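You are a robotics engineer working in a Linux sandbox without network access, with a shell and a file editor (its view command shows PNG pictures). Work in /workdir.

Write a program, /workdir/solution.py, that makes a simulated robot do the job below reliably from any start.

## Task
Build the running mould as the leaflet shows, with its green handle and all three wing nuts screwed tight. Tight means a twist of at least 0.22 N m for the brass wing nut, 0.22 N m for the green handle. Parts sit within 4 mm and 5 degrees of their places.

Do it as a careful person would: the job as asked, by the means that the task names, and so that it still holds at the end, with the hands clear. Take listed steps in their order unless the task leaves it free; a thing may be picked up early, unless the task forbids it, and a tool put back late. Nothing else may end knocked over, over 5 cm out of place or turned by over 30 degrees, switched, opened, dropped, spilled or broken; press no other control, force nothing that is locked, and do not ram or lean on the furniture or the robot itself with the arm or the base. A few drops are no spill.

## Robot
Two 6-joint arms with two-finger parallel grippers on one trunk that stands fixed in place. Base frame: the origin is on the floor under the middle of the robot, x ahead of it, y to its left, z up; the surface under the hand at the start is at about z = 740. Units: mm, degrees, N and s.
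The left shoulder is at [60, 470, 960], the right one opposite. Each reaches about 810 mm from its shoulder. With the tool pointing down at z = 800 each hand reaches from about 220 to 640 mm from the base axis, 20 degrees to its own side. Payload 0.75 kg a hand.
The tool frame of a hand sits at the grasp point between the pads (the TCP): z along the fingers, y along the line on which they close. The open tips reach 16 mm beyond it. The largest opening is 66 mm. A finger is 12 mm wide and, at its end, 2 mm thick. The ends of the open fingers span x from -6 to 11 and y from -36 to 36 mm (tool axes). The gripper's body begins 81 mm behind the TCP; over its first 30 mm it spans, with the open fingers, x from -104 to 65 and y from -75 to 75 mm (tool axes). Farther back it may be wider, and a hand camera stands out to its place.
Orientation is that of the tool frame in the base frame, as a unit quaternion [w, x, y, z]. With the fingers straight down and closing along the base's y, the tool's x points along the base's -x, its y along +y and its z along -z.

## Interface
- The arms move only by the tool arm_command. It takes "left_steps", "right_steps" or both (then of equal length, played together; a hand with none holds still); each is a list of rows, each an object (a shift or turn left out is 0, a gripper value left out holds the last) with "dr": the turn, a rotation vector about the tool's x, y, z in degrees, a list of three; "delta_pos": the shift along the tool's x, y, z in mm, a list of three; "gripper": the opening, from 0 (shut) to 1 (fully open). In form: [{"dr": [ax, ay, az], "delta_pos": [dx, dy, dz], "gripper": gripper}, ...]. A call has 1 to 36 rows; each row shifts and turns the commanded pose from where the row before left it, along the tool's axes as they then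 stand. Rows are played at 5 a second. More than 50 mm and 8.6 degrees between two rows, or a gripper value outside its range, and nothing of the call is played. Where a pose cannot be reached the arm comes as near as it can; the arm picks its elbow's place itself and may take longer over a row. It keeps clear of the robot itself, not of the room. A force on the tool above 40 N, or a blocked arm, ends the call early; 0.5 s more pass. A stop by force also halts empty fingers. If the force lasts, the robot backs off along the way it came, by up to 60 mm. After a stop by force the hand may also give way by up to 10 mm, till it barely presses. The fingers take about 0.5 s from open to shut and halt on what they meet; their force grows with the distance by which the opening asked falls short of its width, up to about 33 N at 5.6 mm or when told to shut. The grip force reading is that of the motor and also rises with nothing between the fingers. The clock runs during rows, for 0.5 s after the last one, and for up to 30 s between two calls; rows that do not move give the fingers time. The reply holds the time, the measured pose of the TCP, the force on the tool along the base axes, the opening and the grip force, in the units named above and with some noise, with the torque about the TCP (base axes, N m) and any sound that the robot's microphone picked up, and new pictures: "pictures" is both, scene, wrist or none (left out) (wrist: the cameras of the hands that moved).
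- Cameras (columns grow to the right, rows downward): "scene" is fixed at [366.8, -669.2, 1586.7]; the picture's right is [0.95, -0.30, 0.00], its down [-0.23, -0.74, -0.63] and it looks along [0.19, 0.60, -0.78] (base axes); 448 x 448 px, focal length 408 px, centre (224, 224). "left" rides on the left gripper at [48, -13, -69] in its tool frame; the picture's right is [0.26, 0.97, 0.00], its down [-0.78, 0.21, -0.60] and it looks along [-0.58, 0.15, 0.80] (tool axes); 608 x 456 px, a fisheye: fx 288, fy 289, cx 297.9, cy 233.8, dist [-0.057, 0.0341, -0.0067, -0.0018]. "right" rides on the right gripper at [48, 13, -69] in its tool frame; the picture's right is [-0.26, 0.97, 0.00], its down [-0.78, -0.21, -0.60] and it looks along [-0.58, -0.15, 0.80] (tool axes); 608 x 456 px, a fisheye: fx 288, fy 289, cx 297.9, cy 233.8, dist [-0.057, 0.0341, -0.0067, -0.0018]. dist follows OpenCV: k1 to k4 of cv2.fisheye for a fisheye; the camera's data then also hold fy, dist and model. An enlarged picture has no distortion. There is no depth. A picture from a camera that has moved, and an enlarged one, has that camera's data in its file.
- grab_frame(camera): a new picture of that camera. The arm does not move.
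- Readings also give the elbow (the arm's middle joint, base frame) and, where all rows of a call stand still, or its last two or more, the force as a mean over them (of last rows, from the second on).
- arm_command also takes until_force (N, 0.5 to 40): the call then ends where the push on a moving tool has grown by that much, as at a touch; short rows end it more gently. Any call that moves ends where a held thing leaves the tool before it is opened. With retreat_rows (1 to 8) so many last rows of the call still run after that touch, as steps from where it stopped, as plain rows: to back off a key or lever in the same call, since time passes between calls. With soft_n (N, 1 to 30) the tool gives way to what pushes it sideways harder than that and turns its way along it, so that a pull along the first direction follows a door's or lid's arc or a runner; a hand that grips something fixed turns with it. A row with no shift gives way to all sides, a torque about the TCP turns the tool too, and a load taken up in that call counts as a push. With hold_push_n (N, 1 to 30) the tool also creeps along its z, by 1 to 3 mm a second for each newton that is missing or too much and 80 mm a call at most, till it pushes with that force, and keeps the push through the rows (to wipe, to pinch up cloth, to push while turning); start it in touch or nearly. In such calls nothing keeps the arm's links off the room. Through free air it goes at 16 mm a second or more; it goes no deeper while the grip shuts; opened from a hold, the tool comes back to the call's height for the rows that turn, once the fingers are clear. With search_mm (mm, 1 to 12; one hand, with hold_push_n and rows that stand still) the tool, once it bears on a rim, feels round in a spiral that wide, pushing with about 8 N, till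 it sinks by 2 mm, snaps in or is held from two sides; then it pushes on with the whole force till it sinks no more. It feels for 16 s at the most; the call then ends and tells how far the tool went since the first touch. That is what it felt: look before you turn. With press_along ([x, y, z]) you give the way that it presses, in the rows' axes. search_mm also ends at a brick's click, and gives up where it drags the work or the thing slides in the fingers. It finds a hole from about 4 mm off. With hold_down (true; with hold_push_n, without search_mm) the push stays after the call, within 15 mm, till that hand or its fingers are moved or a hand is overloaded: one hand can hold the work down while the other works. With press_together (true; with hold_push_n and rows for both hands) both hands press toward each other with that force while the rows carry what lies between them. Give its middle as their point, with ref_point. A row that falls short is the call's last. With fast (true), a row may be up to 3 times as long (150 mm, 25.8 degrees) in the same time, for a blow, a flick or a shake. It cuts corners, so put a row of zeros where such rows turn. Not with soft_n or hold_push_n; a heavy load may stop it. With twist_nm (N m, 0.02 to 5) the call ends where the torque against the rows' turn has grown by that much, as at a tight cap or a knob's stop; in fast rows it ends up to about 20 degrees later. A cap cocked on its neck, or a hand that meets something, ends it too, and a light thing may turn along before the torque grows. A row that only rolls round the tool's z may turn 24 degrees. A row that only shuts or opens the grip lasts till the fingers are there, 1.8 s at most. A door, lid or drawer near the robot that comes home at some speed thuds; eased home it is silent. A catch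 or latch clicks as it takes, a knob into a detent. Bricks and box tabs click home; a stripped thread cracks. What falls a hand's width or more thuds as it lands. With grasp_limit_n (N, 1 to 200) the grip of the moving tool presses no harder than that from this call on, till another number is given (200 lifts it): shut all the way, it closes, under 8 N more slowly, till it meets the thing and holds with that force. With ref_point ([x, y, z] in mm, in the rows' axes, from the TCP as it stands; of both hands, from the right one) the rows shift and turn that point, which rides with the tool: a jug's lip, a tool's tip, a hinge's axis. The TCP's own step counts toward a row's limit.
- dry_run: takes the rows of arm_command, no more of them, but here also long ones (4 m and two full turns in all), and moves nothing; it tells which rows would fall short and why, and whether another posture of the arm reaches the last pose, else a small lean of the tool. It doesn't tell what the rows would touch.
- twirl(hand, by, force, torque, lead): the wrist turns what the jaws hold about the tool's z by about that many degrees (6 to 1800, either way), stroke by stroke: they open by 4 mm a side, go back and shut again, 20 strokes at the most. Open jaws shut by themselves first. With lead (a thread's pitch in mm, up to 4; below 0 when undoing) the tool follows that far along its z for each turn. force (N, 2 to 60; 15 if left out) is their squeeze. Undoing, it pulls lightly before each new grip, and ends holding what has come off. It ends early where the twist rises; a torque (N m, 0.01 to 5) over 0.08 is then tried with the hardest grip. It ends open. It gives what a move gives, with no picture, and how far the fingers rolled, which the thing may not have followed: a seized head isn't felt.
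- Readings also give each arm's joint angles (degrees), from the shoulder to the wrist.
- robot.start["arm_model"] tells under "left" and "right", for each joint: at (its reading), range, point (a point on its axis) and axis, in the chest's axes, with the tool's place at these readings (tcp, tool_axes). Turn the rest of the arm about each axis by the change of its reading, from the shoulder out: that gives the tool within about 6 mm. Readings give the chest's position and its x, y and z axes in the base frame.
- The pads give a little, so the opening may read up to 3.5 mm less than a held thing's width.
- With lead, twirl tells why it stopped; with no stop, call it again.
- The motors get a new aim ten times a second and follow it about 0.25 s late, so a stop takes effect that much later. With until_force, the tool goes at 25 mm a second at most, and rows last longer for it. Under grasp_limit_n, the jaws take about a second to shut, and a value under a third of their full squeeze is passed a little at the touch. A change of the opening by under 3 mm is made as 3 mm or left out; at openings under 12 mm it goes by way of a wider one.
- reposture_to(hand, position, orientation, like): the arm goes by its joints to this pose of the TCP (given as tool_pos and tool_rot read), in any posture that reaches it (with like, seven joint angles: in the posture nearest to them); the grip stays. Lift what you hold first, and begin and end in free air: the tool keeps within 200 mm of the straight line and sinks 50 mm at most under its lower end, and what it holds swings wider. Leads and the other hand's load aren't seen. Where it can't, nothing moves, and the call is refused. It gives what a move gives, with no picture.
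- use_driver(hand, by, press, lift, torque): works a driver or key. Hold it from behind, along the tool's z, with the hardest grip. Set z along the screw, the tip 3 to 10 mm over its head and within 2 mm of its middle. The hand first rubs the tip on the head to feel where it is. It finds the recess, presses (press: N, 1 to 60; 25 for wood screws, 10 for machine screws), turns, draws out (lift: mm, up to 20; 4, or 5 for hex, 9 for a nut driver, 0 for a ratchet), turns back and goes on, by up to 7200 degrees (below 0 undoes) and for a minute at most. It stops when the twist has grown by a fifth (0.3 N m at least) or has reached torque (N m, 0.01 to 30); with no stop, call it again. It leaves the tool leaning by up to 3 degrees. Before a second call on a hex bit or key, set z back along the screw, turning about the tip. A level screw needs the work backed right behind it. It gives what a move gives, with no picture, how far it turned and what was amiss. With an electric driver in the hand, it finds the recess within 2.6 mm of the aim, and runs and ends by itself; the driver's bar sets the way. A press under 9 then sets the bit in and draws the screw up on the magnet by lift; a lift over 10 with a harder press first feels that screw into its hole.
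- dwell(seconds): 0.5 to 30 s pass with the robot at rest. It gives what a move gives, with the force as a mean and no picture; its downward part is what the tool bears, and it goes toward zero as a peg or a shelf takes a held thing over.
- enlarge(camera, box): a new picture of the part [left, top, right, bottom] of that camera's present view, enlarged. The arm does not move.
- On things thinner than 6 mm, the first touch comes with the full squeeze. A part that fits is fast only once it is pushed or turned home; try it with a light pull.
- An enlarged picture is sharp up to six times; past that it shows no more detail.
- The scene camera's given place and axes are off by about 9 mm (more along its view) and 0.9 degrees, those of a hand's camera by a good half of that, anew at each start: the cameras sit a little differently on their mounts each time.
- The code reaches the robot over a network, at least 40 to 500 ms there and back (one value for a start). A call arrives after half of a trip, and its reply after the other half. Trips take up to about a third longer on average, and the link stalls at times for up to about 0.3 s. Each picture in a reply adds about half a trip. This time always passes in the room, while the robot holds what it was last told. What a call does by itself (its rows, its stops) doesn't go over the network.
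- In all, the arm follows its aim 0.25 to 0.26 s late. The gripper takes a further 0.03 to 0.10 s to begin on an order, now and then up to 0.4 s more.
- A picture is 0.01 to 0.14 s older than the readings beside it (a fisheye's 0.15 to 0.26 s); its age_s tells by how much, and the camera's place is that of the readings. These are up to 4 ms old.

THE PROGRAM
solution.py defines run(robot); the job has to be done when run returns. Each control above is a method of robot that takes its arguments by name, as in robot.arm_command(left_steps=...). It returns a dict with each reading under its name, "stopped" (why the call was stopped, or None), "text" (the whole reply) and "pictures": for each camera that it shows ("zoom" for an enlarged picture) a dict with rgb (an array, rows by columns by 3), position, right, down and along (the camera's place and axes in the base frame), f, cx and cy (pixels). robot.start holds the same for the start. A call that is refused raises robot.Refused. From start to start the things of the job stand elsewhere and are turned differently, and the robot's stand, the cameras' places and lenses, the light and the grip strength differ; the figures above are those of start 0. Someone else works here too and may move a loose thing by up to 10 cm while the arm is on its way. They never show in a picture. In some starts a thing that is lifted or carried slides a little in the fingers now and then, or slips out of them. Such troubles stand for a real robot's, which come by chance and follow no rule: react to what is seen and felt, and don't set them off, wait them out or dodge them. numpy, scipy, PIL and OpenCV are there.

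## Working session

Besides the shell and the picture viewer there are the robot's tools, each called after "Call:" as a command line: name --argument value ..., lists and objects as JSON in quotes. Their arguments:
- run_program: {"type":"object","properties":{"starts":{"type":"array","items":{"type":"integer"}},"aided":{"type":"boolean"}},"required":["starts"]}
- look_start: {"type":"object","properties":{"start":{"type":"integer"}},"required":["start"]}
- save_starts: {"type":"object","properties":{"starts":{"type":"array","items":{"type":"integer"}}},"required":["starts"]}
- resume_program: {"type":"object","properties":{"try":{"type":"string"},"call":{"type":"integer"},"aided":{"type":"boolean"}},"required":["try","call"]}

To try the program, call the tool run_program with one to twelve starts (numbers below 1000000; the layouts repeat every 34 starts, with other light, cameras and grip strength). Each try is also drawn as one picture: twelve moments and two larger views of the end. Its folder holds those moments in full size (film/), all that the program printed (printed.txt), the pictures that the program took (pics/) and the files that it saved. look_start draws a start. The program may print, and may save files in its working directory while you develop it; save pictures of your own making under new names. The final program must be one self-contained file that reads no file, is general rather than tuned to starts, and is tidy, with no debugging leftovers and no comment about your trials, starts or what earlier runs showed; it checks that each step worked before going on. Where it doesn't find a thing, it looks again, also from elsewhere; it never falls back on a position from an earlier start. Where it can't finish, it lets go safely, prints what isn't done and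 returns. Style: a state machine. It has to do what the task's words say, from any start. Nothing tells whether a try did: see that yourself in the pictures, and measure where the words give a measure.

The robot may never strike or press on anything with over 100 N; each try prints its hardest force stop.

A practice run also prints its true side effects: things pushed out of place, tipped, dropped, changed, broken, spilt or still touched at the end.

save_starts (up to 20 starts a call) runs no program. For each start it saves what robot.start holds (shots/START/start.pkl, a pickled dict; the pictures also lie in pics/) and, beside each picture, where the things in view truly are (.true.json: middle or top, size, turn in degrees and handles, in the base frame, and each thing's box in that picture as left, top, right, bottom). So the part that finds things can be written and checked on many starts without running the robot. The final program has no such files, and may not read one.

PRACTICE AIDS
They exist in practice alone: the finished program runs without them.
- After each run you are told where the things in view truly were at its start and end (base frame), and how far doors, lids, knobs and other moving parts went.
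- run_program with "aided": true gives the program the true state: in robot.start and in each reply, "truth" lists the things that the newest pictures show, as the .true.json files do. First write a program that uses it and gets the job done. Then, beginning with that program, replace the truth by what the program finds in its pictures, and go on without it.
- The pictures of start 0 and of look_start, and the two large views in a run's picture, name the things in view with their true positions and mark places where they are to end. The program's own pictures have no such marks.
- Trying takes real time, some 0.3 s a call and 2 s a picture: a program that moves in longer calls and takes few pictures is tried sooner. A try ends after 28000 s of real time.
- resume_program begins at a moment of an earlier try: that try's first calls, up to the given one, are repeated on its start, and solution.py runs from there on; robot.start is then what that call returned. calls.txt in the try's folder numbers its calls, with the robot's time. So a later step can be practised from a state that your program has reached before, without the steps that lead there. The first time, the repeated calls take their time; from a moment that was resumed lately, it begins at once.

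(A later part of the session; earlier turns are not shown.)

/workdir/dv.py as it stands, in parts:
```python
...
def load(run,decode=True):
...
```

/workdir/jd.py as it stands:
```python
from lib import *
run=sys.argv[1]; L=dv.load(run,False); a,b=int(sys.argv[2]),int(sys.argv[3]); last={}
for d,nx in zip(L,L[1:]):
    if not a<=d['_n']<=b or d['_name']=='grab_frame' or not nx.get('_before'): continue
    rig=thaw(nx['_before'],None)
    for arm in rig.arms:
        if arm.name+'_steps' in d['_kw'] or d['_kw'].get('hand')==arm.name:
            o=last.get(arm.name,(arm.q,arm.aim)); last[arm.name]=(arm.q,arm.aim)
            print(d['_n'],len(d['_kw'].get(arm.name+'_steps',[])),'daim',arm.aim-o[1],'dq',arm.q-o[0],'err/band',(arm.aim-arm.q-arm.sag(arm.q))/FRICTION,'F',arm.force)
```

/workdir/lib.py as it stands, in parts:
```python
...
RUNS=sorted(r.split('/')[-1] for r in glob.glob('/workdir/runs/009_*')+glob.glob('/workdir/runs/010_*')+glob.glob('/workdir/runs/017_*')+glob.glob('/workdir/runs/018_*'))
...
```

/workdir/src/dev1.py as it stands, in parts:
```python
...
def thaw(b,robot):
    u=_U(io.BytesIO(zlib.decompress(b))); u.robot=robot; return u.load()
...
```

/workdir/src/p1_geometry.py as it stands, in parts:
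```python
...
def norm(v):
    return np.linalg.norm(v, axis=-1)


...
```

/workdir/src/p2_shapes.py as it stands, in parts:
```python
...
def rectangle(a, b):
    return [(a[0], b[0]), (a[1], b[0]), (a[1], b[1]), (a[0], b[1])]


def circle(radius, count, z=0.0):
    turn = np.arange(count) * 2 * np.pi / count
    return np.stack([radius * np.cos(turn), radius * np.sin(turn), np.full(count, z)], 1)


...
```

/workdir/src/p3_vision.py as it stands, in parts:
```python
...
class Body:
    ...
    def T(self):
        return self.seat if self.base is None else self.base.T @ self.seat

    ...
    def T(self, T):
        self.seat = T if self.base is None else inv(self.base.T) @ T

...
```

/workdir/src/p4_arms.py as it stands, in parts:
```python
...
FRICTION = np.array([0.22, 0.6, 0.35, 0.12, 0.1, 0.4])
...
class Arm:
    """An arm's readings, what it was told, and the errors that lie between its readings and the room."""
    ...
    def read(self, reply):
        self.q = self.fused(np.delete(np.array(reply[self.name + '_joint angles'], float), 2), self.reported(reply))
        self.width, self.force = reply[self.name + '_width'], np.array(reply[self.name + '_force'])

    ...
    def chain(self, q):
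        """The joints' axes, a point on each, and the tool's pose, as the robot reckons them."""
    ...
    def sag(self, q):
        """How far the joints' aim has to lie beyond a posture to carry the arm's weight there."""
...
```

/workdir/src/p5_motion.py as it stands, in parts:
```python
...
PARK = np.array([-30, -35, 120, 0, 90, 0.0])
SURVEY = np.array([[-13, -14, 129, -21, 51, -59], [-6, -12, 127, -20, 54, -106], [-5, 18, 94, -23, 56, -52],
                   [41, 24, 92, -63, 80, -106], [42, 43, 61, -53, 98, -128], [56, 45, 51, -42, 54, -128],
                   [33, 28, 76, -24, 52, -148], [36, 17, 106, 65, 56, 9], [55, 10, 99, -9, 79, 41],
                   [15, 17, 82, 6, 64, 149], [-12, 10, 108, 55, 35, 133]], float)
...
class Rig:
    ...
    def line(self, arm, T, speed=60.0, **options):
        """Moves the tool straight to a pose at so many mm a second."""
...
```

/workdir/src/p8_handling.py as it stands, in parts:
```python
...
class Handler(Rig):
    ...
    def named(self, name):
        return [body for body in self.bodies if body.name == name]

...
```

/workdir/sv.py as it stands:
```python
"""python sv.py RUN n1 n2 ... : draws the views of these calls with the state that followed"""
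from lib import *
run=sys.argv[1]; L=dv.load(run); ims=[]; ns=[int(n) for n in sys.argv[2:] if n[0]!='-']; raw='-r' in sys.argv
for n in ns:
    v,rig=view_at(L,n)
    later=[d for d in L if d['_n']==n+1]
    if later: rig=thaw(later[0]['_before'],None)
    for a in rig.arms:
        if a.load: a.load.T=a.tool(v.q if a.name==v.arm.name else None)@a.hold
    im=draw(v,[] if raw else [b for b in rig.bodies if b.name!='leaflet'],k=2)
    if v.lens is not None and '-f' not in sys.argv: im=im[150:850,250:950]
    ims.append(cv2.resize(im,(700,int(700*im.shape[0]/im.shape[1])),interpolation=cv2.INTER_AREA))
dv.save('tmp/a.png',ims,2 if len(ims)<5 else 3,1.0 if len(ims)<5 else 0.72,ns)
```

```bash
cd /workdir; export OMP_NUM_THREADS=1; grep -E "holes" runs/021_start0/printed.txt | head -4; python sv.py 021_start0 174 180 -f; python jd.py 021_start0 128 146 | cut -c1-200
```

```text
[129] holes [-0.44  0.09 68.91] [-0.41  0.09 68.94] F [-3.2  6.4 -1.8]
[132] holes [ 1.8   1.14 63.78] [ 1.82  1.14 63.92] F [-0.2  1.   0.1]
[136] holes [ 1.15 -0.2  68.83] [ 1.19 -0.2  68.81] F [-0.1 -0.3 -5.1]
[139] holes [ 3.08  1.35 67.12] [ 3.12  1.35 67.33] F [ 0.6 -0.9  1.6]
128 2 daim [0. 0. 0. 0. 0. 0.] dq [0. 0. 0. 0. 0. 0.] err/band [ 0.85  0.61 -2.06 -3.15 -0.76  0.78] F [-2.6  6.8 -1.3]
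129 2 daim [ 0.09 -0.16 -0.04 -0.13 -0.35 -0.83] dq [ 0.03 -0.02 -0.03 -0.39 -0.4  -0.08] err/band [ 1.11  0.38 -2.1  -1.   -0.23 -1.1 ] F [-3.2  6.4 -1.8]
130 7 daim [-0.09  0.96  1.12 -0.76 -1.03  1.77] dq [ 0.02  0.53  0.1  -0.67 -0.88  0.92] err/band [ 0.62  1.1   0.8  -1.76 -1.76  1.03] F [-0.1  0.9  0. ]
131 1 daim [0. 0. 0. 0. 0. 0.] dq [ 0.    0.02  0.02  0.   -0.    0.  ] err/band [ 0.61  1.07  0.76 -1.78 -1.72  1.02] F [-0.2  1.   0.1]
133 5 daim [-0.08 -2.05 -1.16  1.04  1.3  -1.83] dq [ 0.01 -0.2  -0.2   0.57  0.9  -0.81] err/band [ 0.22 -2.02 -1.98  2.15  2.23 -1.54] F [ 0.4  0.2 -4.6]
134 2 daim [-0.05 -0.3   0.11  0.24  0.06 -0.14] dq [-0.   -0.23 -0.06  0.21  0.19 -0.2 ] err/band [ 0.02 -2.14 -1.49  2.41  0.97 -1.39] F [ 0.  -0.4 -4.4]
135 1 daim [0. 0. 0. 0. 0. 0.] dq [-0.   -0.03 -0.02 -0.   -0.04  0.  ] err/band [ 0.02 -2.09 -1.43  2.46  1.33 -1.4 ] F [-0.1 -0.3 -5.1]
137 7 daim [ 0.17  2.05  1.04 -1.15 -1.35  1.94] dq [ 0.04  0.14  0.26 -0.53 -1.15  0.99] err/band [ 0.61  1.1   0.81 -2.65 -0.6   0.99] F [ 0.6 -0.7  2.3]
138 1 daim [0. 0. 0. 0. 0. 0.] dq [ 0.01  0.03  0.02 -0.04  0.    0.03] err/band [ 0.56  1.06  0.74 -2.35 -0.65  0.92] F [ 0.6 -0.9  1.6]
140 2 daim [ 0.14 -1.94 -1.38  1.04  1.45 -1.78] dq [-0.04 -0.16 -0.21  0.58  0.97 -0.72] err/band [ 1.37 -1.91 -2.62  1.48  4.18 -1.73] F [-0.1  0.1 -4.7]
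141 1 daim [0. 0. 0. 0. 0. 0.] dq [ 0.   -0.03 -0.03 -0.03 -0.   -0.  ] err/band [ 1.36 -1.85 -2.54  1.71  4.21 -1.72] F [ 0.  -0.5 -4.4]
143 7 daim [ 0.08  2.01  1.24 -1.08 -1.38  1.85] dq [ 0.05  0.42  0.15 -0.48 -0.97  0.44] err/band [ 1.5   0.82  0.59 -3.34  0.14  1.81] F [-0.7  3.4  0.4]
144 1 daim [0. 0. 0. 0. 0. 0.] dq [ 0.01  0.01  0.01  0.03  0.01 -0.  ] err/band [ 1.47  0.8   0.57 -3.57  0.06  1.81] F [-0.7  1.7  0.9]
146 5 daim [-0.61 -2.12 -1.04  1.14  1.17 -2.04] dq [-0.03 -0.36 -0.35  0.66  1.16 -0.73] err/band [-1.17 -2.14 -1.39  0.46  0.17 -1.48] F [-0.8 -0.4 -3.8]
```

View /workdir/tmp/a.png

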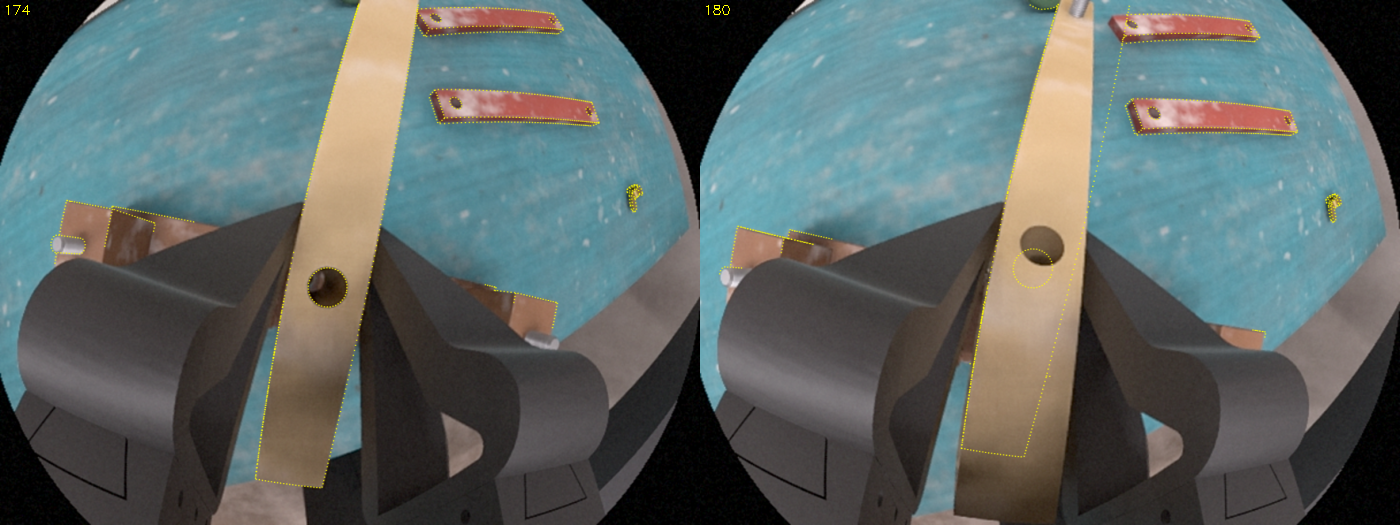

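```bash
cd /workdir; export OMP_NUM_THREADS=1; cat > jid.py <<'E'
from lib import *
def collect(run):
    L=dv.load(run,False); out=[]
    for d,nx in zip(L,L[1:]):
        if not nx.get('_before') or 'left_force' not in d: continue
        try: rig=thaw(nx['_before'],None)
        except Exception as e: continue
        for arm in rig.arms:
            if arm.name+'_steps' in d['_kw'] and not arm.adrift:
                arm.read(d); ax,pt,T=arm.chain(arm.q)
                F=np.array(d[arm.name+'_force']); M=np.array(d[arm.name+'_wrist_torque'])
                tau=np.cross(ax,T[:3,3]-pt)@F/1000+ax@M
                rows=d['_kw'][arm.name+'_steps']
                out.append(dict(run=run,n=d['_n'],side=arm.side,q=arm.q,aim=arm.aim,sag=arm.sag(arm.q),tau=tau,load=arm.load.name if arm.load else '',moved=max(norm(np.array(r['delta_pos']))+norm(np.array(r['dr'])) for r in rows)>1e-6,z=T[2,3]))
    return out
if __name__=='__main__':
    D=sum([collect(r) for r in sys.argv[1:]],[]); pickle.dump(D,open('tmp/jid.pkl','wb')); print(len(D))
E
python jid.py 012_start13 013_start13 014_start13 015_start13 019_start0 021_start0
python - <<'E'
import pickle,numpy as np
np.set_printoptions(precision=2,suppress=True,linewidth=200)
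D=pickle.load(open('/workdir/tmp/jid.pkl','rb'))
for key in sorted({(d['run'],d['side']) for d in D}):
    S=[d for d in D if (d['run'],d['side'])==key and d['moved']]
    if len(S)<15: continue
    e=np.array([d['aim']-d['q']-d['sag'] for d in S]); t=np.array([d['tau'] for d in S])
    print(key,len(S))
    for j in range(6):
        A=np.c_[t[:,j],np.ones(len(S))]; c=np.linalg.lstsq(A,e[:,j],rcond=None)[0]
        print('  J',j+1,'deg/Nm %.2f off %.2f res %.2f'%(c[0],c[1],np.std(e[:,j]-A@c)),'tau pct',np.percentile(t[:,j],[5,25,50,75,95]))
E
```

```text
269
('012_start13', 1) 30
  J 1 deg/Nm -0.18 off -0.06 res 0.24 tau pct [-0.65 -0.2  -0.08  0.22  0.54]
  J 2 deg/Nm -0.70 off 0.15 res 0.44 tau pct [-0.72 -0.39  0.2   0.65  1.38]
  J 3 deg/Nm -0.25 off 0.07 res 0.23 tau pct [-1.26 -0.66  0.12  1.09  1.46]
  J 4 deg/Nm 0.07 off -0.01 res 0.20 tau pct [-0.18 -0.04  0.03  0.12  0.29]
  J 5 deg/Nm 0.05 off -0.13 res 0.21 tau pct [-1.12 -0.59  0.03  0.66  0.96]
  J 6 deg/Nm -3.96 off 0.03 res 0.30 tau pct [-0.1  -0.05 -0.    0.04  0.09]
('013_start13', 1) 24
  J 1 deg/Nm -0.32 off -0.13 res 0.14 tau pct [-0.31 -0.07  0.03  0.16  0.38]
  J 2 deg/Nm -0.17 off 0.09 res 0.65 tau pct [-3.81 -0.87  0.09  0.71  1.19]
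  J 3 deg/Nm -0.19 off 0.10 res 0.27 tau pct [-2.79 -1.72 -0.31  1.32  2.3 ]
  J 4 deg/Nm -0.10 off -0.00 res 0.12 tau pct [-0.15 -0.05  0.02  0.08  0.14]
  J 5 deg/Nm 0.08 off -0.06 res 0.21 tau pct [-1.47 -0.73 -0.15  0.96  1.37]
  J 6 deg/Nm -3.69 off 0.02 res 0.18 tau pct [-0.1  -0.08 -0.04  0.03  0.07]
('015_start13', -1) 28
  J 1 deg/Nm -0.06 off -0.15 res 0.20 tau pct [-0.47 -0.15  0.09  0.32  0.54]
  J 2 deg/Nm -0.06 off 0.08 res 0.74 tau pct [-1.03 -0.58  0.75  1.89  2.53]
  J 3 deg/Nm -0.13 off 0.02 res 0.62 tau pct [-2.76 -1.3   1.11  2.    3.12]
  J 4 deg/Nm 0.34 off 0.02 res 0.14 tau pct [-0.18 -0.11 -0.    0.1   0.22]
  J 5 deg/Nm -0.01 off -0.04 res 0.42 tau pct [-2.73 -0.91  0.32  1.34  2.43]
  J 6 deg/Nm -4.45 off 0.02 res 0.18 tau pct [-0.06 -0.03  0.02  0.06  0.1 ]
('015_start13', 1) 20
  J 1 deg/Nm -0.35 off 0.19 res 0.19 tau pct [-0.43 -0.21  0.    0.17  0.38]
  J 2 deg/Nm -0.46 off 0.09 res 0.71 tau pct [-0.86 -0.34  0.75  2.04  3.47]
  J 3 deg/Nm -0.26 off 0.22 res 0.47 tau pct [-1.42 -0.7   0.4   1.38  1.91]
  J 4 deg/Nm 0.08 off 0.04 res 0.11 tau pct [-0.11 -0.07  0.01  0.06  0.16]
  J 5 deg/Nm 0.04 off -0.15 res 0.24 tau pct [-1.54 -1.   -0.03  0.62  1.74]
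  J 6 deg/Nm -2.99 off 0.01 res 0.18 tau pct [-0.08 -0.05 -0.    0.06  0.08]
('019_start0', -1) 36
  J 1 deg/Nm -0.15 off 0.06 res 0.25 tau pct [-1.28 -0.63 -0.08  0.3   0.87]
  J 2 deg/Nm -0.31 off 0.34 res 0.59 tau pct [-4.07 -0.52  0.49  2.    3.14]
  J 3 deg/Nm -0.26 off -0.05 res 0.29 tau pct [-2.15 -1.03  0.79  1.92  2.72]
  J 4 deg/Nm -0.89 off -0.11 res 0.20 tau pct [-0.54 -0.3  -0.12  0.03  0.17]
  J 5 deg/Nm -0.05 off 0.17 res 0.33 tau pct [-1.36 -0.81  0.06  1.18  1.76]
  J 6 deg/Nm -3.80 off 0.04 res 0.23 tau pct [-0.11 -0.05 -0.03  0.05  0.09]
('021_start0', -1) 49
  J 1 deg/Nm -0.54 off 0.12 res 0.30 tau pct [-1.63 -0.73 -0.12  0.27  0.67]
  J 2 deg/Nm -0.26 off 0.06 res 0.55 tau pct [-16.82  -1.17   0.64   1.81   2.86]
  J 3 deg/Nm -0.23 off -0.09 res 0.27 tau pct [-12.07  -1.53  -0.35   1.69   2.72]
  J 4 deg/Nm -0.88 off 0.07 res 0.35 tau pct [-1.83 -0.2   0.02  0.21  0.36]
  J 5 deg/Nm -0.37 off 0.27 res 0.41 tau pct [-3.5  -1.06 -0.18  0.38  1.46]
  J 6 deg/Nm -2.74 off -0.13 res 0.38 tau pct [-0.23 -0.08 -0.03  0.03  0.07]
```

```bash
cd /workdir; export OMP_NUM_THREADS=1; cat src/e6.py src/e7.py | head -40; ls runs/007_start0 runs/008_start0 runs/011_start13; head -50 runs/008_start0/printed.txt | cut -c1-200
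```

```text
def run(robot):
    robot=Log(robot); r=robot.start
    park=np.array([-30,-35,120,0,90,0.])
    for h in SIDE: repost(robot,h,fk(h,park),park)
    h='right'; out=[]
    T=pose(rz(20)@DOWN,[400,-150,900]); q0=ik(h,T)[0]; r=repost(robot,h,T,q0); aim=T
    for j in range(6):
        qc=q0.copy()
        for s in [1]*16+[-1]*32+[1]*16:
            qc[j]+=s*0.12; new=fk(h,qc); D=inv(aim)@new; aim=new
            r=robot.arm_command(right_steps=[{'delta_pos':D[:3,3].tolist(),'dr':rvec(D[:3,:3]).tolist()}])
            out.append((j,qc.copy(),joints(r,h),tool(r,h),r['right_force'],r['t']))
    pickle.dump(out,open('fine.pkl','wb'))
def run(robot):
    robot=Log(robot); rig=Rig(robot)
    views=rig.survey(); ok=calibrate(rig.arms,views)
    print(ok,np.array([difference(v.T,v.arm.camera(v.q)) for v in views]).std(0)[[0,3]])
    pickle.dump(([a.errors for a in rig.arms],[(v.arm.name,v.q,v.T) for v in views]),open('cal.pkl','wb'))
runs/007_start0:
calls.txt
film
film.png
fine.pkl
log.pkl
pics
printed.txt
solution.py

runs/008_start0:
calls.txt
film
film.png
fine.pkl
log.pkl
pics
printed.txt
solution.py

runs/011_start13:
calls.txt
film
film.png
log.pkl
printed.txt
solution.py
```

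```bash
cd /workdir; export OMP_NUM_THREADS=1; cat > plot.py <<'E'
import numpy as np,cv2
def plot(series,w=520,h=260,title='',xs=None,dots=False):
    im=np.full((h,w,3),255,np.uint8); C=[(200,0,0),(0,140,0),(0,0,220),(200,120,0),(150,0,150),(0,150,150),(0,0,0)]
    lo=min(np.nanmin(s) for s in series); hi=max(np.nanmax(s) for s in series)+1e-6
    X=[np.arange(len(s)) if xs is None else np.asarray(xs[k]) for k,s in enumerate(series)]; x0=min(x.min() for x in X); x1=max(x.max() for x in X)+1e-9
    if lo<0<hi: y=int(h-10-(0-lo)/(hi-lo)*(h-30)); cv2.line(im,(0,y),(w,y),(200,200,200))
    for k,s in enumerate(series):
        P=np.int32(np.c_[5+(X[k]-x0)/(x1-x0)*(w-10),h-10-(np.asarray(s)-lo)/(hi-lo)*(h-30)])
        if dots: [cv2.circle(im,tuple(p),2,C[k%7],-1) for p in P.tolist()]
        else: cv2.polylines(im,[P],False,C[k%7],1,cv2.LINE_AA)
    cv2.putText(im,f'{title} y[{lo:.2f},{hi:.2f}] x[{x0:.1f},{x1:.1f}]',(4,13),0,0.42,(0,0,0),1); cv2.rectangle(im,(0,0),(w-1,h-1),(120,120,120)); return im
def grid(ims,n,f='/workdir/tmp/a.png'):
    ims=ims+[ims[0]*0]*(-len(ims)%n); cv2.imwrite(f,np.vstack([np.hstack(ims[i:i+n]) for i in range(0,len(ims),n)])[...,::-1])
E
python - <<'E'
import pickle,sys; sys.path.insert(0,'/workdir')
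from plot import *
o=pickle.load(open('/workdir/runs/008_start0/fine.pkl','rb'))
A=np.array([x[1] for x in o]); Q=np.array([x[2] for x in o]); print(A[0],len(o))
grid([plot([A[:,j]-A[-1,j],Q[:,j]-A[-1,j]],780,230,f'J{j+1}') for j in range(6)],2)
E
```

```text
[43.38429541 26.07575971 84.12401165  0.         69.80022864 23.26429541] 384
```

View /workdir/tmp/a.png

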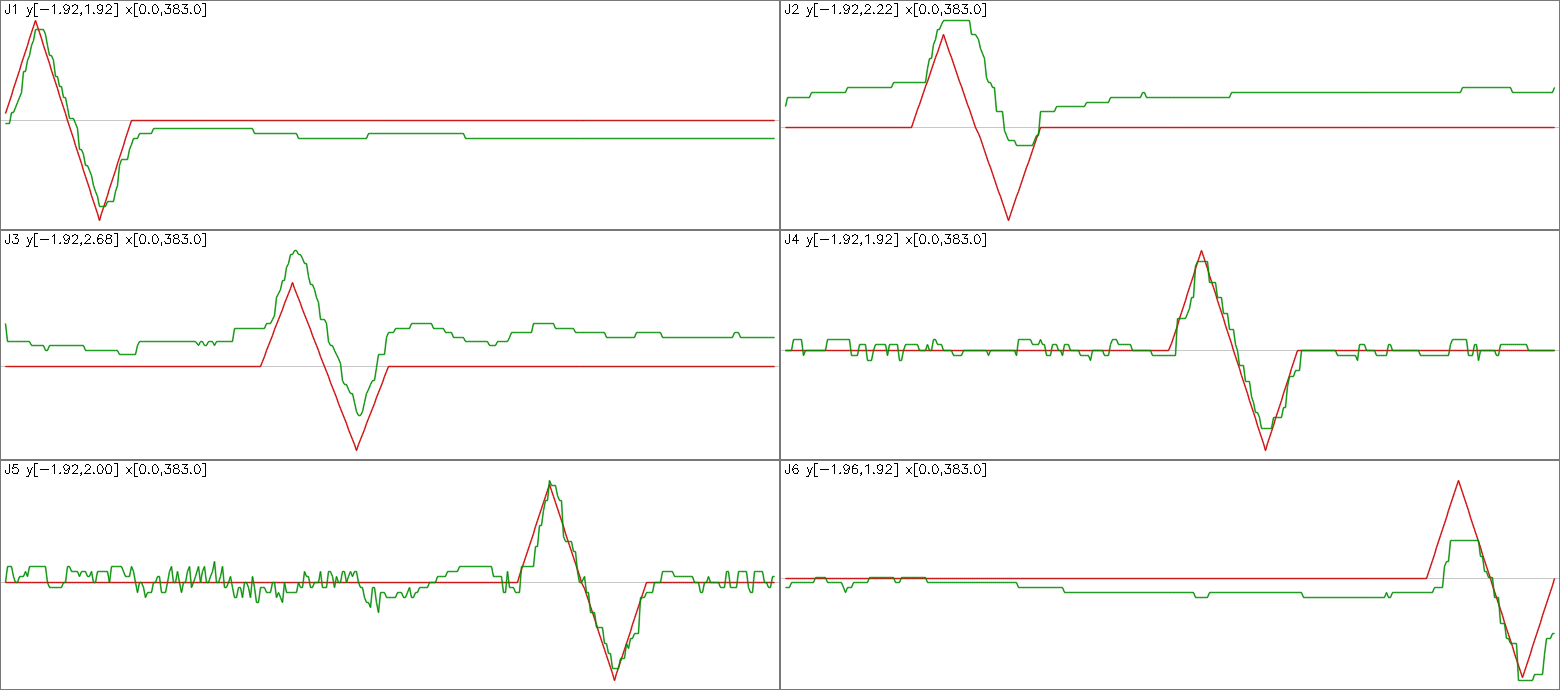

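```bash
cd /workdir; export OMP_NUM_THREADS=1; python - <<'E'
import pickle,sys; sys.path.insert(0,'/workdir')
from plot import *
from scipy.spatial.transform import Rotation
import lib
np.set_printoptions(precision=2,suppress=True,linewidth=220)
o=pickle.load(open('/workdir/runs/008_start0/fine.pkl','rb'))
L=lib.dv.load('008_start0'); arm=lib.Arm('right',L[0]); Q=[]
for d in L[-384:]: arm.read(d); Q.append(arm.q)
A=np.array([x[1] for x in o]); Q=np.array(Q); ims=[]
for j in range(6):
    s=slice(64*j,64*j+64); a=A[s,j]-A[-1,j]; e=(Q-A)[s]
    for k in (4,):
        ims.append(plot([e[:16,k],e[15:48,k],e[47:,k]],780,230,f'J{k+1} error in sweep of J{j+1}',[a[:16],a[15:48],a[47:]]))
grid(ims,2)
print(open('/workdir/runs/008_start0/calls.txt').read()[:1500])
print(L[70].get('text'))
E
```

```text
1 2.5 s reposture_to
2 5.0 s reposture_to
3 7.4 s reposture_to
4 8.4 s arm_command
5 9.3 s arm_command
6 10.3 s arm_command
7 11.2 s arm_command
8 12.2 s arm_command
9 13.1 s arm_command
10 14.1 s arm_command
11 15.1 s arm_command
12 16.0 s arm_command
13 17.0 s arm_command
14 18.0 s arm_command
15 18.9 s arm_command
16 19.9 s arm_command
17 20.8 s arm_command
18 21.8 s arm_command
19 22.8 s arm_command
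20 23.7 s arm_command
21 24.6 s arm_command
22 25.6 s arm_command
23 26.6 s arm_command
24 27.5 s arm_command
25 28.5 s arm_command
26 29.4 s arm_command
27 30.4 s arm_command
28 31.3 s arm_command
29 32.3 s arm_command
30 33.2 s arm_command
31 34.2 s arm_command
32 35.2 s arm_command
33 36.2 s arm_command
34 37.1 s arm_command
35 38.1 s arm_command
36 39.1 s arm_command
37 40.0 s arm_command
38 41.0 s arm_command
39 41.9 s arm_command
40 42.9 s arm_command
41 43.9 s arm_command
42 44.8 s arm_command
43 45.8 s arm_command
44 46.7 s arm_command
45 47.7 s arm_command
46 48.6 s arm_command
47 49.6 s arm_command
48 50.5 s arm_command
49 51.5 s arm_command
50 52.4 s arm_command
51 53.4 s arm_command
52 54.4 s arm_command
53 55.4 s arm_command
54 56.3 s arm_command
55 57.5 s arm_command
56 58.4 s arm_command
57 59.4 s arm_command
58 60.3 s arm_command
59 61.2 s arm_command
60 62.2 s arm_command
61 63.1 s arm_command
62 64.1 s arm_command
63 65.1 s arm_command
64 66.0 s arm_command
65 67.0 s arm_command
66 68.0 s arm_command
67 68.9 s arm_command
68 69.9 s arm_command
69 70.8 s arm_c
t: 71.8
left_tool_pos: [225.9, 565.4, 1063.3]
left_tool_rot: [0.036, -0.259, 0.965, 0.009]
left_force: [1.0, -0.2, -0.2]
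left_wrist_torque: [-0.02, -0.01, -0.02]
left_width: 65.9
left_grip_force: 0.0
left_joint angles: [-30.0, -34.8, 0.0, 120.6, 0.1, 90.1, 0.1]
left_elbow: [-46.0, 408.9, 1239.9]
right_tool_pos: [399.5, -153.8, 890.1]
right_tool_rot: [-0.009, -0.17, 0.985, -0.005]
right_force: [1.3, 1.5, 1.6]
right_wrist_torque: [-0.06, 0.02, -0.02]
right_width: 65.9
right_grip_force: 0.1
right_joint angles: [42.9, 27.0, 0.0, 84.6, 0.1, 69.6, 23.3]
right_elbow: [199.0, -341.0, 1200.0]
right joints allow a turn about the tool's z of: [150.0, -190.0]
chest position: [-0.0, 0.1, 960.1]
chest axes: [[1.0, 0.0, 0.0], [0.0, 1.0, 0.0], [0.0, 0.0, 1.0]]
```

View /workdir/tmp/a.png

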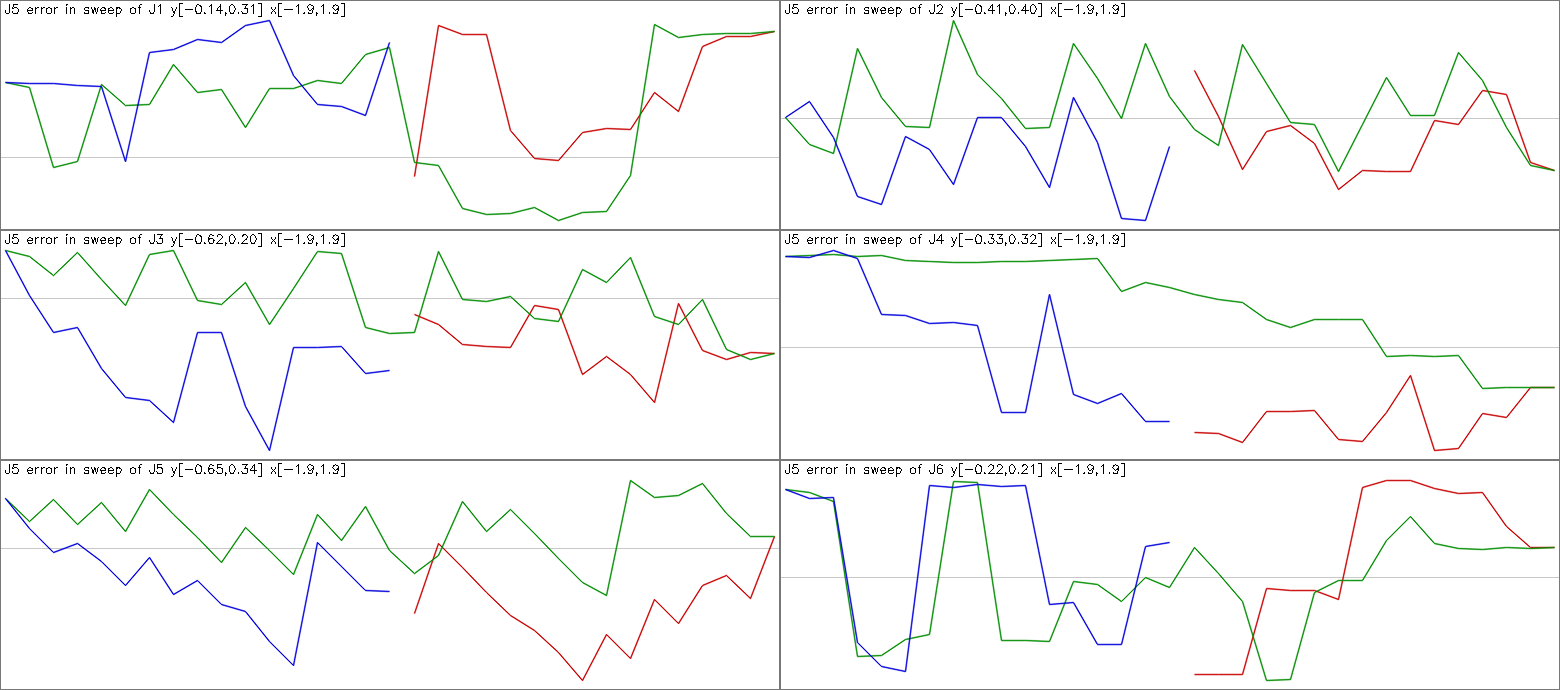

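```bash
cd /workdir; export OMP_NUM_THREADS=1; grep -E "cmd|seen|above" runs/015_start13/printed.txt | cut -c1-120 | tail; python - <<'E'
from lib import *
for run in ('021_start0','019_start0'):
  L=dv.load(run,False)
  for d,nx in zip(L,L[1:]):
    if d['_name']=='grab_frame' and d['_n']>115 and nx.get('_before'):
        rig=thaw(nx['_before'],None); s=rig.named('stock')[0]; S=rig.slipper
        print(d['_n'],s.centre,S.centre,[(t['name'][6:],t['centre'],t.get('turn_deg',t.get('turn'))) for t in d['truth'] if t['name'].startswith('mould')])
print(d.get('truth') or L[-2]['truth'])
E
```

```text
[146 t=260.2] cmd 50 [ 1.5   0.67 48.95] [ 0.16 -0.44  0.25] F [ 2.6 -2.8  0.7] w 17.3
[148 t=None] seen 50 [ 0.93  0.29 48.9 ] [ 0.19 -0.37  0.2 ] F [ 1.8 -1.8  0.1] w 17.3
[149 t=264.9] cmd 26 [-2.07 -0.07 23.9 ] [-0.08  0.38  0.04] F [-5.3  8.9  0.1] w 17.3
[151 t=None] seen 26 [-0.9  -0.76 23.79] [0.02 0.33 0.07] F [-3.2  6.6 -1.1] w 17.3
[152 t=268.1] cmd 18 [ 0.64  0.78 18.77] [ 0.09 -0.28 -0.15] F [-1.   0.7  0.2] w 17.3
[154 t=None] seen 18 [ 0.26  0.5  18.37] [ 0.26 -0.21 -0.11] F [-0.9  1.9  0.3] w 17.3
[155 t=271.6] cmd 8 [ 0.16 -0.35  8.51] [-0.04 -0.05  0.21] F [-3.3  6.  -0.2] w 17.3
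[157 t=None] seen 8 [-0.4  -0.89  8.57] [-0.14 -0.04  0.27] F [-4.4  5.2  0.4] w 17.3
[158 t=275.2] cmd -2 [-0.1   0.14  1.1 ] [-0.05 -0.05 -0.  ] F [-4.6  5.2  2.4] w 17.3
[160 t=None] seen -2 [0.62 0.4  0.79] [-0.03 -0.1   0.14] F [-3.9  5.6  2.3] w 17.3
116 [483.61 216.73 833.7 ] [399.8  -40.14 791.21] [('slipper', [396.0, -44.0, 791.0], None), ('stock', [481.0, 214.0, 832.0], None)]
120 [452.15 -72.88 875.31] [398.95 -41.41 791.33] [('slipper', [396.0, -44.0, 791.0], None), ('stock', [449.0, -75.0, 874.0], None)]
126 [454.08 -75.42 860.97] [398.85 -41.44 791.31] [('slipper', [396.0, -44.0, 791.0], None), ('stock', [451.0, -78.0, 860.0], None)]
132 [454.29 -76.25 855.47] [398.85 -41.54 791.27] [('slipper', [396.0, -44.0, 791.0], None), ('stock', [451.0, -79.0, 855.0], None)]
136 [453.42 -75.37 860.14] [398.69 -41.63 791.35] [('slipper', [396.0, -44.0, 791.0], None), ('stock', [450.0, -78.0, 859.0], None)]
139 [453.93 -77.36 859.  ] [398.94 -41.66 791.33] [('slipper', [396.0, -44.0, 791.0], None), ('stock', [450.0, -80.0, 858.0], None)]
142 [453.51 -75.66 860.39] [398.92 -41.46 791.35] [('slipper', [396.0, -44.0, 791.0], None), ('stock', [450.0, -78.0, 859.0], None)]
145 [453.29 -77.89 856.68] [398.78 -41.68 791.34] [('slipper', [396.0, -44.0, 791.0], None), ('stock', [450.0, -80.0, 856.0], None)]
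148 [453.37 -76.13 860.88] [398.83 -41.55 791.34] [('slipper', [396.0, -44.0, 791.0], None), ('stock', [450.0, -79.0, 860.0], None)]
155 [454.7  -76.94 858.42] [398.72 -41.82 791.37] [('slipper', [396.0, -44.0, 791.0], None), ('stock', [452.0, -79.0, 857.0], None)]
159 [452.96 -75.82 861.81] [398.82 -41.58 791.35] [('slipper', [396.0, -44.0, 791.0], None), ('stock', [450.0, -78.0, 861.0], None)]
165 [453.62 -75.37 855.41] [398.69 -41.77 791.34] [('slipper', [396.0, -44.0, 791.0], None), ('stock', [450.0, -78.0, 854.0], None)]
169 [454.99 -75.94 862.68] [398.74 -41.77 791.38] [('slipper', [396.0, -44.0, 791.0], None), ('stock', [452.0, -78.0, 862.0], None)]
174 [453.77 -76.33 854.34] [398.88 -41.44 791.3 ] [('slipper', [396.0, -44.0, 791.0], None), ('stock', [450.0, -79.0, 853.0], None)]
180 [466.66 -85.67 853.85] [395.83 -39.98 791.42] [('slipper', [393.0, -41.0, 791.0], None), ('stock', [455.0, -84.0, 828.0], None)]
116 [484.17 217.   833.33] [399.8  -40.14 791.21] [('slipper', [396.0, -44.0, 791.0], None), ('stock', [482.0, 213.0, 833.0], None)]
119 [455.18 -71.81 882.07] [399.23 -40.43 791.4 ] [('slipper', [396.0, -44.0, 791.0], None), ('stock', [451.0, -76.0, 882.0], None)]
123 [455.21 -73.61 861.92] [399.18 -40.41 791.39] [('slipper', [396.0, -44.0, 791.0], None), ('stock', [451.0, -78.0, 862.0], None)]
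131 [454.94 -73.08 852.26] [399.06 -39.86 791.38] [('slipper', [396.0, -44.0, 791.0], None), ('stock', [451.0, -77.0, 852.0], None)]
[{'name': 'mould slipper', 'centre': [394.0, -43.0, 792.0], 'size': [260.0, 50.0, 103.0], 'yaw': -120.0, 'tilt': 3, 'foot_top_z': [740.0, 845.0]}, {'name': 'mould stock', 'centre': [455.0, -78.0, 828.0], 'size': [18.0, 221.0, 103.0], 'yaw': -121.0, 'tilt': 13, 'foot_top_z': [752.0, 903.0]}, {'name': 'zinc template', 'centre': [455.0, 308.0, 789.0], 'size': [23.0, 177.0, 70.0], 'yaw': -93.0, 'tilt': 0, 'foot_top_z': [754.0, 824.0]}, {'name': 'red brace', 'centre': [476.0, -281.0, 746.0], 'size': [206.0, 24.0, 12.0], 'yaw': 84.0, 'tilt': 0, 'foot_top_z': [740.0, 752.0]}, {'name': 'red brace', 'centre': [578.0, -306.0, 746.0], 'size': [206.0, 24.0, 12.0], 'yaw': 95.0, 'tilt': 0, 'foot_top_z': [740.0, 752.0]}, {'name': 'green handle', 'centre': [621.0, -153.0, 757.0], 'size': [36.0, 36.0, 44.0], 'yaw': 7.0, 'tilt': 77, 'foot_top_z': [734.0, 779.0]}, {'name': 'brass wing nut', 'centre': [362.0, 53.0, 748.0], 'size': [41.0, 15.0, 19.0], 'yaw': -103.0, 'tilt': 90, 'foot_top_z': [740.0, 755.0]}, {'name': 'brass wing nut', 'centre': [365.0, -423.0, 748.0], 'size': [41.0, 15.0, 19.0], 'yaw': -66.0, 'tilt': 90, 'foot_top_z': [740.0, 755.0]}, {'name': 'brass wing nut', 'centre': [673.0, -384.0, 748.0], 'size': [41.0, 15.0, 19.0], 'yaw': -175.0, 'tilt': 90, 'foot_top_z': [740.0, 755.0]}, {'name': 'leaflet', 'centre': [816.0, -55.0, 873.0], 'size': [420.0, 193.0, 265.0], 'yaw': -79.0, 'tilt': 0, 'foot_top_z': [740.0, 1005.0]}, {'name': 'template rest', 'centre': [456.0, 308.0, 781.0], 'size': [60.0, 195.0, 82.0], 'yaw': -93.0, 'tilt': 0, 'foot_top_z': [740.0, 822.0]}]
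```

```bash
cd /workdir; export OMP_NUM_THREADS=1; cat > jb.py <<'E'
from lib import *
from plot import *
rows=[]
for run in RUNS:
    L=dv.load(run,False); 
    import pickle
    st=dv.load('009_start0')[0] if not rows else st
    G=[d for d in L if d['_name']=='grab_frame']
    for k,h in enumerate(('left','right')):
        arm=Arm(h,st); prev=PARK
        for d,goal in zip(G[11*k:11*k+11],SURVEY):
            dd=[x for x in L if x['_n']==d['_n']-1][0]; arm.read(dd); s=np.clip((goal-prev)/0.06,-1,1)
            aim=goal+arm.sag(goal)+FRICTION*s
            rows.append((int(run.split('start')[1]),k,aim-arm.q,s*(np.abs(goal-prev)>2),(arm.sag(goal)-[0,.2,0,0,0,0]),goal)); prev=goal
pickle.dump(rows,open('tmp/jb.pkl','wb'))
E
python jb.py; python - <<'E'
import pickle,sys; sys.path.insert(0,'/workdir')
from plot import *
np.set_printoptions(precision=2,suppress=True,linewidth=220)
R=pickle.load(open('/workdir/tmp/jb.pkl','rb')); st=np.array([r[0] for r in R]); k=np.array([r[1] for r in R]); e,s,g=(np.array([r[i] for r in R]) for i in (2,3,4))
ims=[]
for j in range(6):
    x=g[:,j] if 0<j<5 else np.arange(len(g))%11*1.0
    ims.append(plot([e[s[:,j]==w,j] for w in (1,-1)],780,230,f'J{j+1}',[x[s[:,j]==w]+np.random.normal(size=(s[:,j]==w).sum())*.005 for w in (1,-1)],True))
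    m=s[:,j]!=0; A=np.c_[np.ones(len(g)),g[:,j],s[:,j],s[:,j]*np.abs(g[:,j])][m]; c=np.linalg.lstsq(A,e[m,j],rcond=None)[0]; r=e[m,j]-A@c
    per=np.array([[np.mean(r[(st[m]==a)&(k[m]==b)]),np.mean((r*s[m,j])[(st[m]==a)&(k[m]==b)])] for a in range(34) for b in (0,1)])
    print(j+1,'const,grav,band,band*|grav|',c,'res %.2f'%r.std(),'per-arm sd of offset, band',per.std(0),'expected %.2f'%(r.std()/np.sqrt(m.sum()/68)))
grid(ims,2)
E
```

```text
1 const,grav,band,band*|grav| [-0.    0.    0.27  0.  ] res 0.12 per-arm sd of offset, band [0.05 0.04] expected 0.04
2 const,grav,band,band*|grav| [-0.15  0.81  0.18  0.39] res 0.16 per-arm sd of offset, band [0.09 0.05] expected 0.05
3 const,grav,band,band*|grav| [-0.18  0.88  1.33 -1.73] res 0.27 per-arm sd of offset, band [0.12 0.1 ] expected 0.09
4 const,grav,band,band*|grav| [0.08 1.05 0.06 0.16] res 0.21 per-arm sd of offset, band [0.09 0.06] expected 0.07
5 const,grav,band,band*|grav| [-0.    0.9   0.    0.37] res 0.19 per-arm sd of offset, band [0.08 0.06] expected 0.06
6 const,grav,band,band*|grav| [-0.02  0.    0.34  0.  ] res 0.25 per-arm sd of offset, band [0.08 0.07] expected 0.08
```

View /workdir/tmp/a.png

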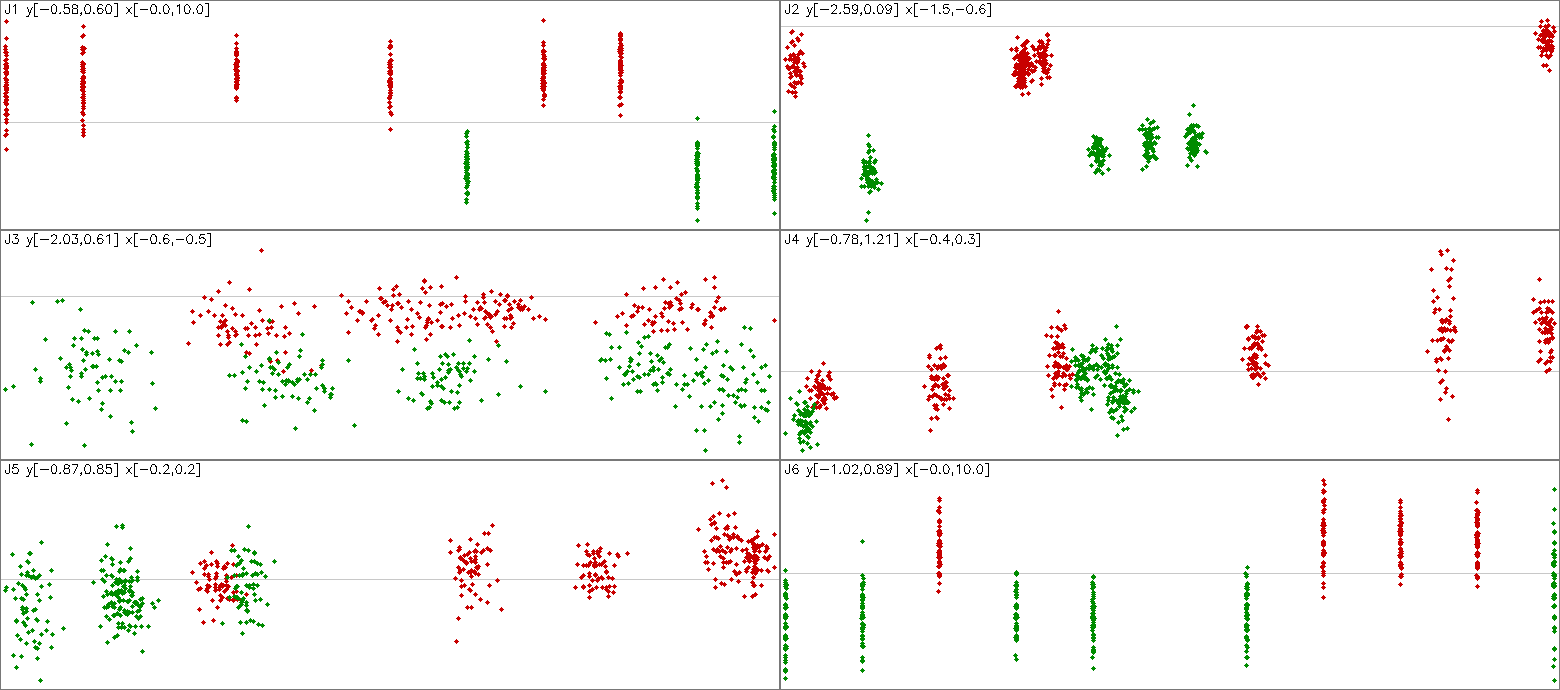

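```bash
cd /workdir; export OMP_NUM_THREADS=1; python - <<'E'
from lib import *
R=pickle.load(open('/workdir/tmp/jb.pkl','rb')); k=np.array([r[1] for r in R]); e,s,g,G=(np.array([r[i] for r in R]) for i in (2,3,4,5))
st=dv.load('009_start0')[0]; A=[Arm(h,st) for h in('left','right')]
idx=np.arange(len(e))%11
for i in range(11):
    m=(idx==i); r=e[m]-e[m].mean(0); a=A[1]; ax,pt,T=a.chain(SURVEY[i])
    J=np.vstack([np.radians(np.cross(ax,T[:3,3]-pt)).T,ax.T]); c=r@J.T; 
    W=np.radians(np.cross(ax[:3],pt[3]-pt[:3])).T; w=r[:,:3]@W.T
    print(i,'joint sd',r.std(0),'tcp sd',(c[:,:3]@T[:3,:3]).std(0),'rot sd',(c[:,3:]@T[:3,:3]).std(0),'wrist',w.std(0),'LRcorr',np.array([np.corrcoef(r[::2,j],r[1::2,j])[0,1] for j in range(6)]).mean().round(2))
m=idx==2; print(np.corrcoef((e[m]).T))
E
```

```text
0 joint sd [0.14 0.14 0.14 0.18 0.15 0.25] tcp sd [0.61 0.65 0.61] rot sd [0.12 0.12 0.17] wrist [0.66 0.63 0.64] LRcorr 0.12
1 joint sd [0.13 0.1  0.12 0.15 0.13 0.23] tcp sd [0.62 0.56 0.46] rot sd [0.1  0.11 0.2 ] wrist [0.51 0.63 0.47] LRcorr -0.05
2 joint sd [0.09 0.15 0.22 0.14 0.16 0.19] tcp sd [0.71 0.75 0.77] rot sd [0.11 0.11 0.15] wrist [0.78 0.67 0.7 ] LRcorr 0.02
3 joint sd [0.08 0.14 0.2  0.12 0.13 0.19] tcp sd [0.73 0.67 0.69] rot sd [0.12 0.13 0.15] wrist [0.72 0.59 0.85] LRcorr -0.13
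4 joint sd [0.08 0.2  0.35 0.1  0.19 0.2 ] tcp sd [0.69 0.71 0.84] rot sd [0.13 0.11 0.16] wrist [0.74 0.82 0.98] LRcorr 0.08
5 joint sd [0.1  0.22 0.41 0.19 0.27 0.32] tcp sd [1.04 1.01 1.09] rot sd [0.14 0.14 0.38] wrist [0.86 0.84 1.19] LRcorr 0.17
6 joint sd [0.09 0.19 0.27 0.19 0.2  0.21] tcp sd [0.71 0.78 1.05] rot sd [0.13 0.12 0.14] wrist [0.8  0.78 0.99] LRcorr 0.01
7 joint sd [0.09 0.12 0.18 0.19 0.12 0.25] tcp sd [0.74 0.7  0.65] rot sd [0.13 0.1  0.21] wrist [0.69 0.58 0.69] LRcorr 0.05
8 joint sd [0.12 0.15 0.21 0.12 0.18 0.19] tcp sd [0.66 0.62 0.84] rot sd [0.13 0.15 0.14] wrist [0.83 0.75 0.83] LRcorr 0.07
9 joint sd [0.11 0.16 0.26 0.16 0.2  0.21] tcp sd [0.89 0.7  0.67] rot sd [0.13 0.13 0.15] wrist [0.81 0.84 0.68] LRcorr 0.12
10 joint sd [0.12 0.15 0.2  0.36 0.2  0.33] tcp sd [0.77 0.77 0.76] rot sd [0.14 0.15 0.15] wrist [0.8  0.74 0.81] LRcorr -0.08
[[ 1.   -0.24  0.05 -0.15  0.1   0.23]
 [-0.24  1.   -0.79  0.    0.39 -0.16]
 [ 0.05 -0.79  1.   -0.16 -0.74  0.3 ]
 [-0.15  0.   -0.16  1.    0.15 -0.63]
 [ 0.1   0.39 -0.74  0.15  1.   -0.18]
 [ 0.23 -0.16  0.3  -0.63 -0.18  1.  ]]
```

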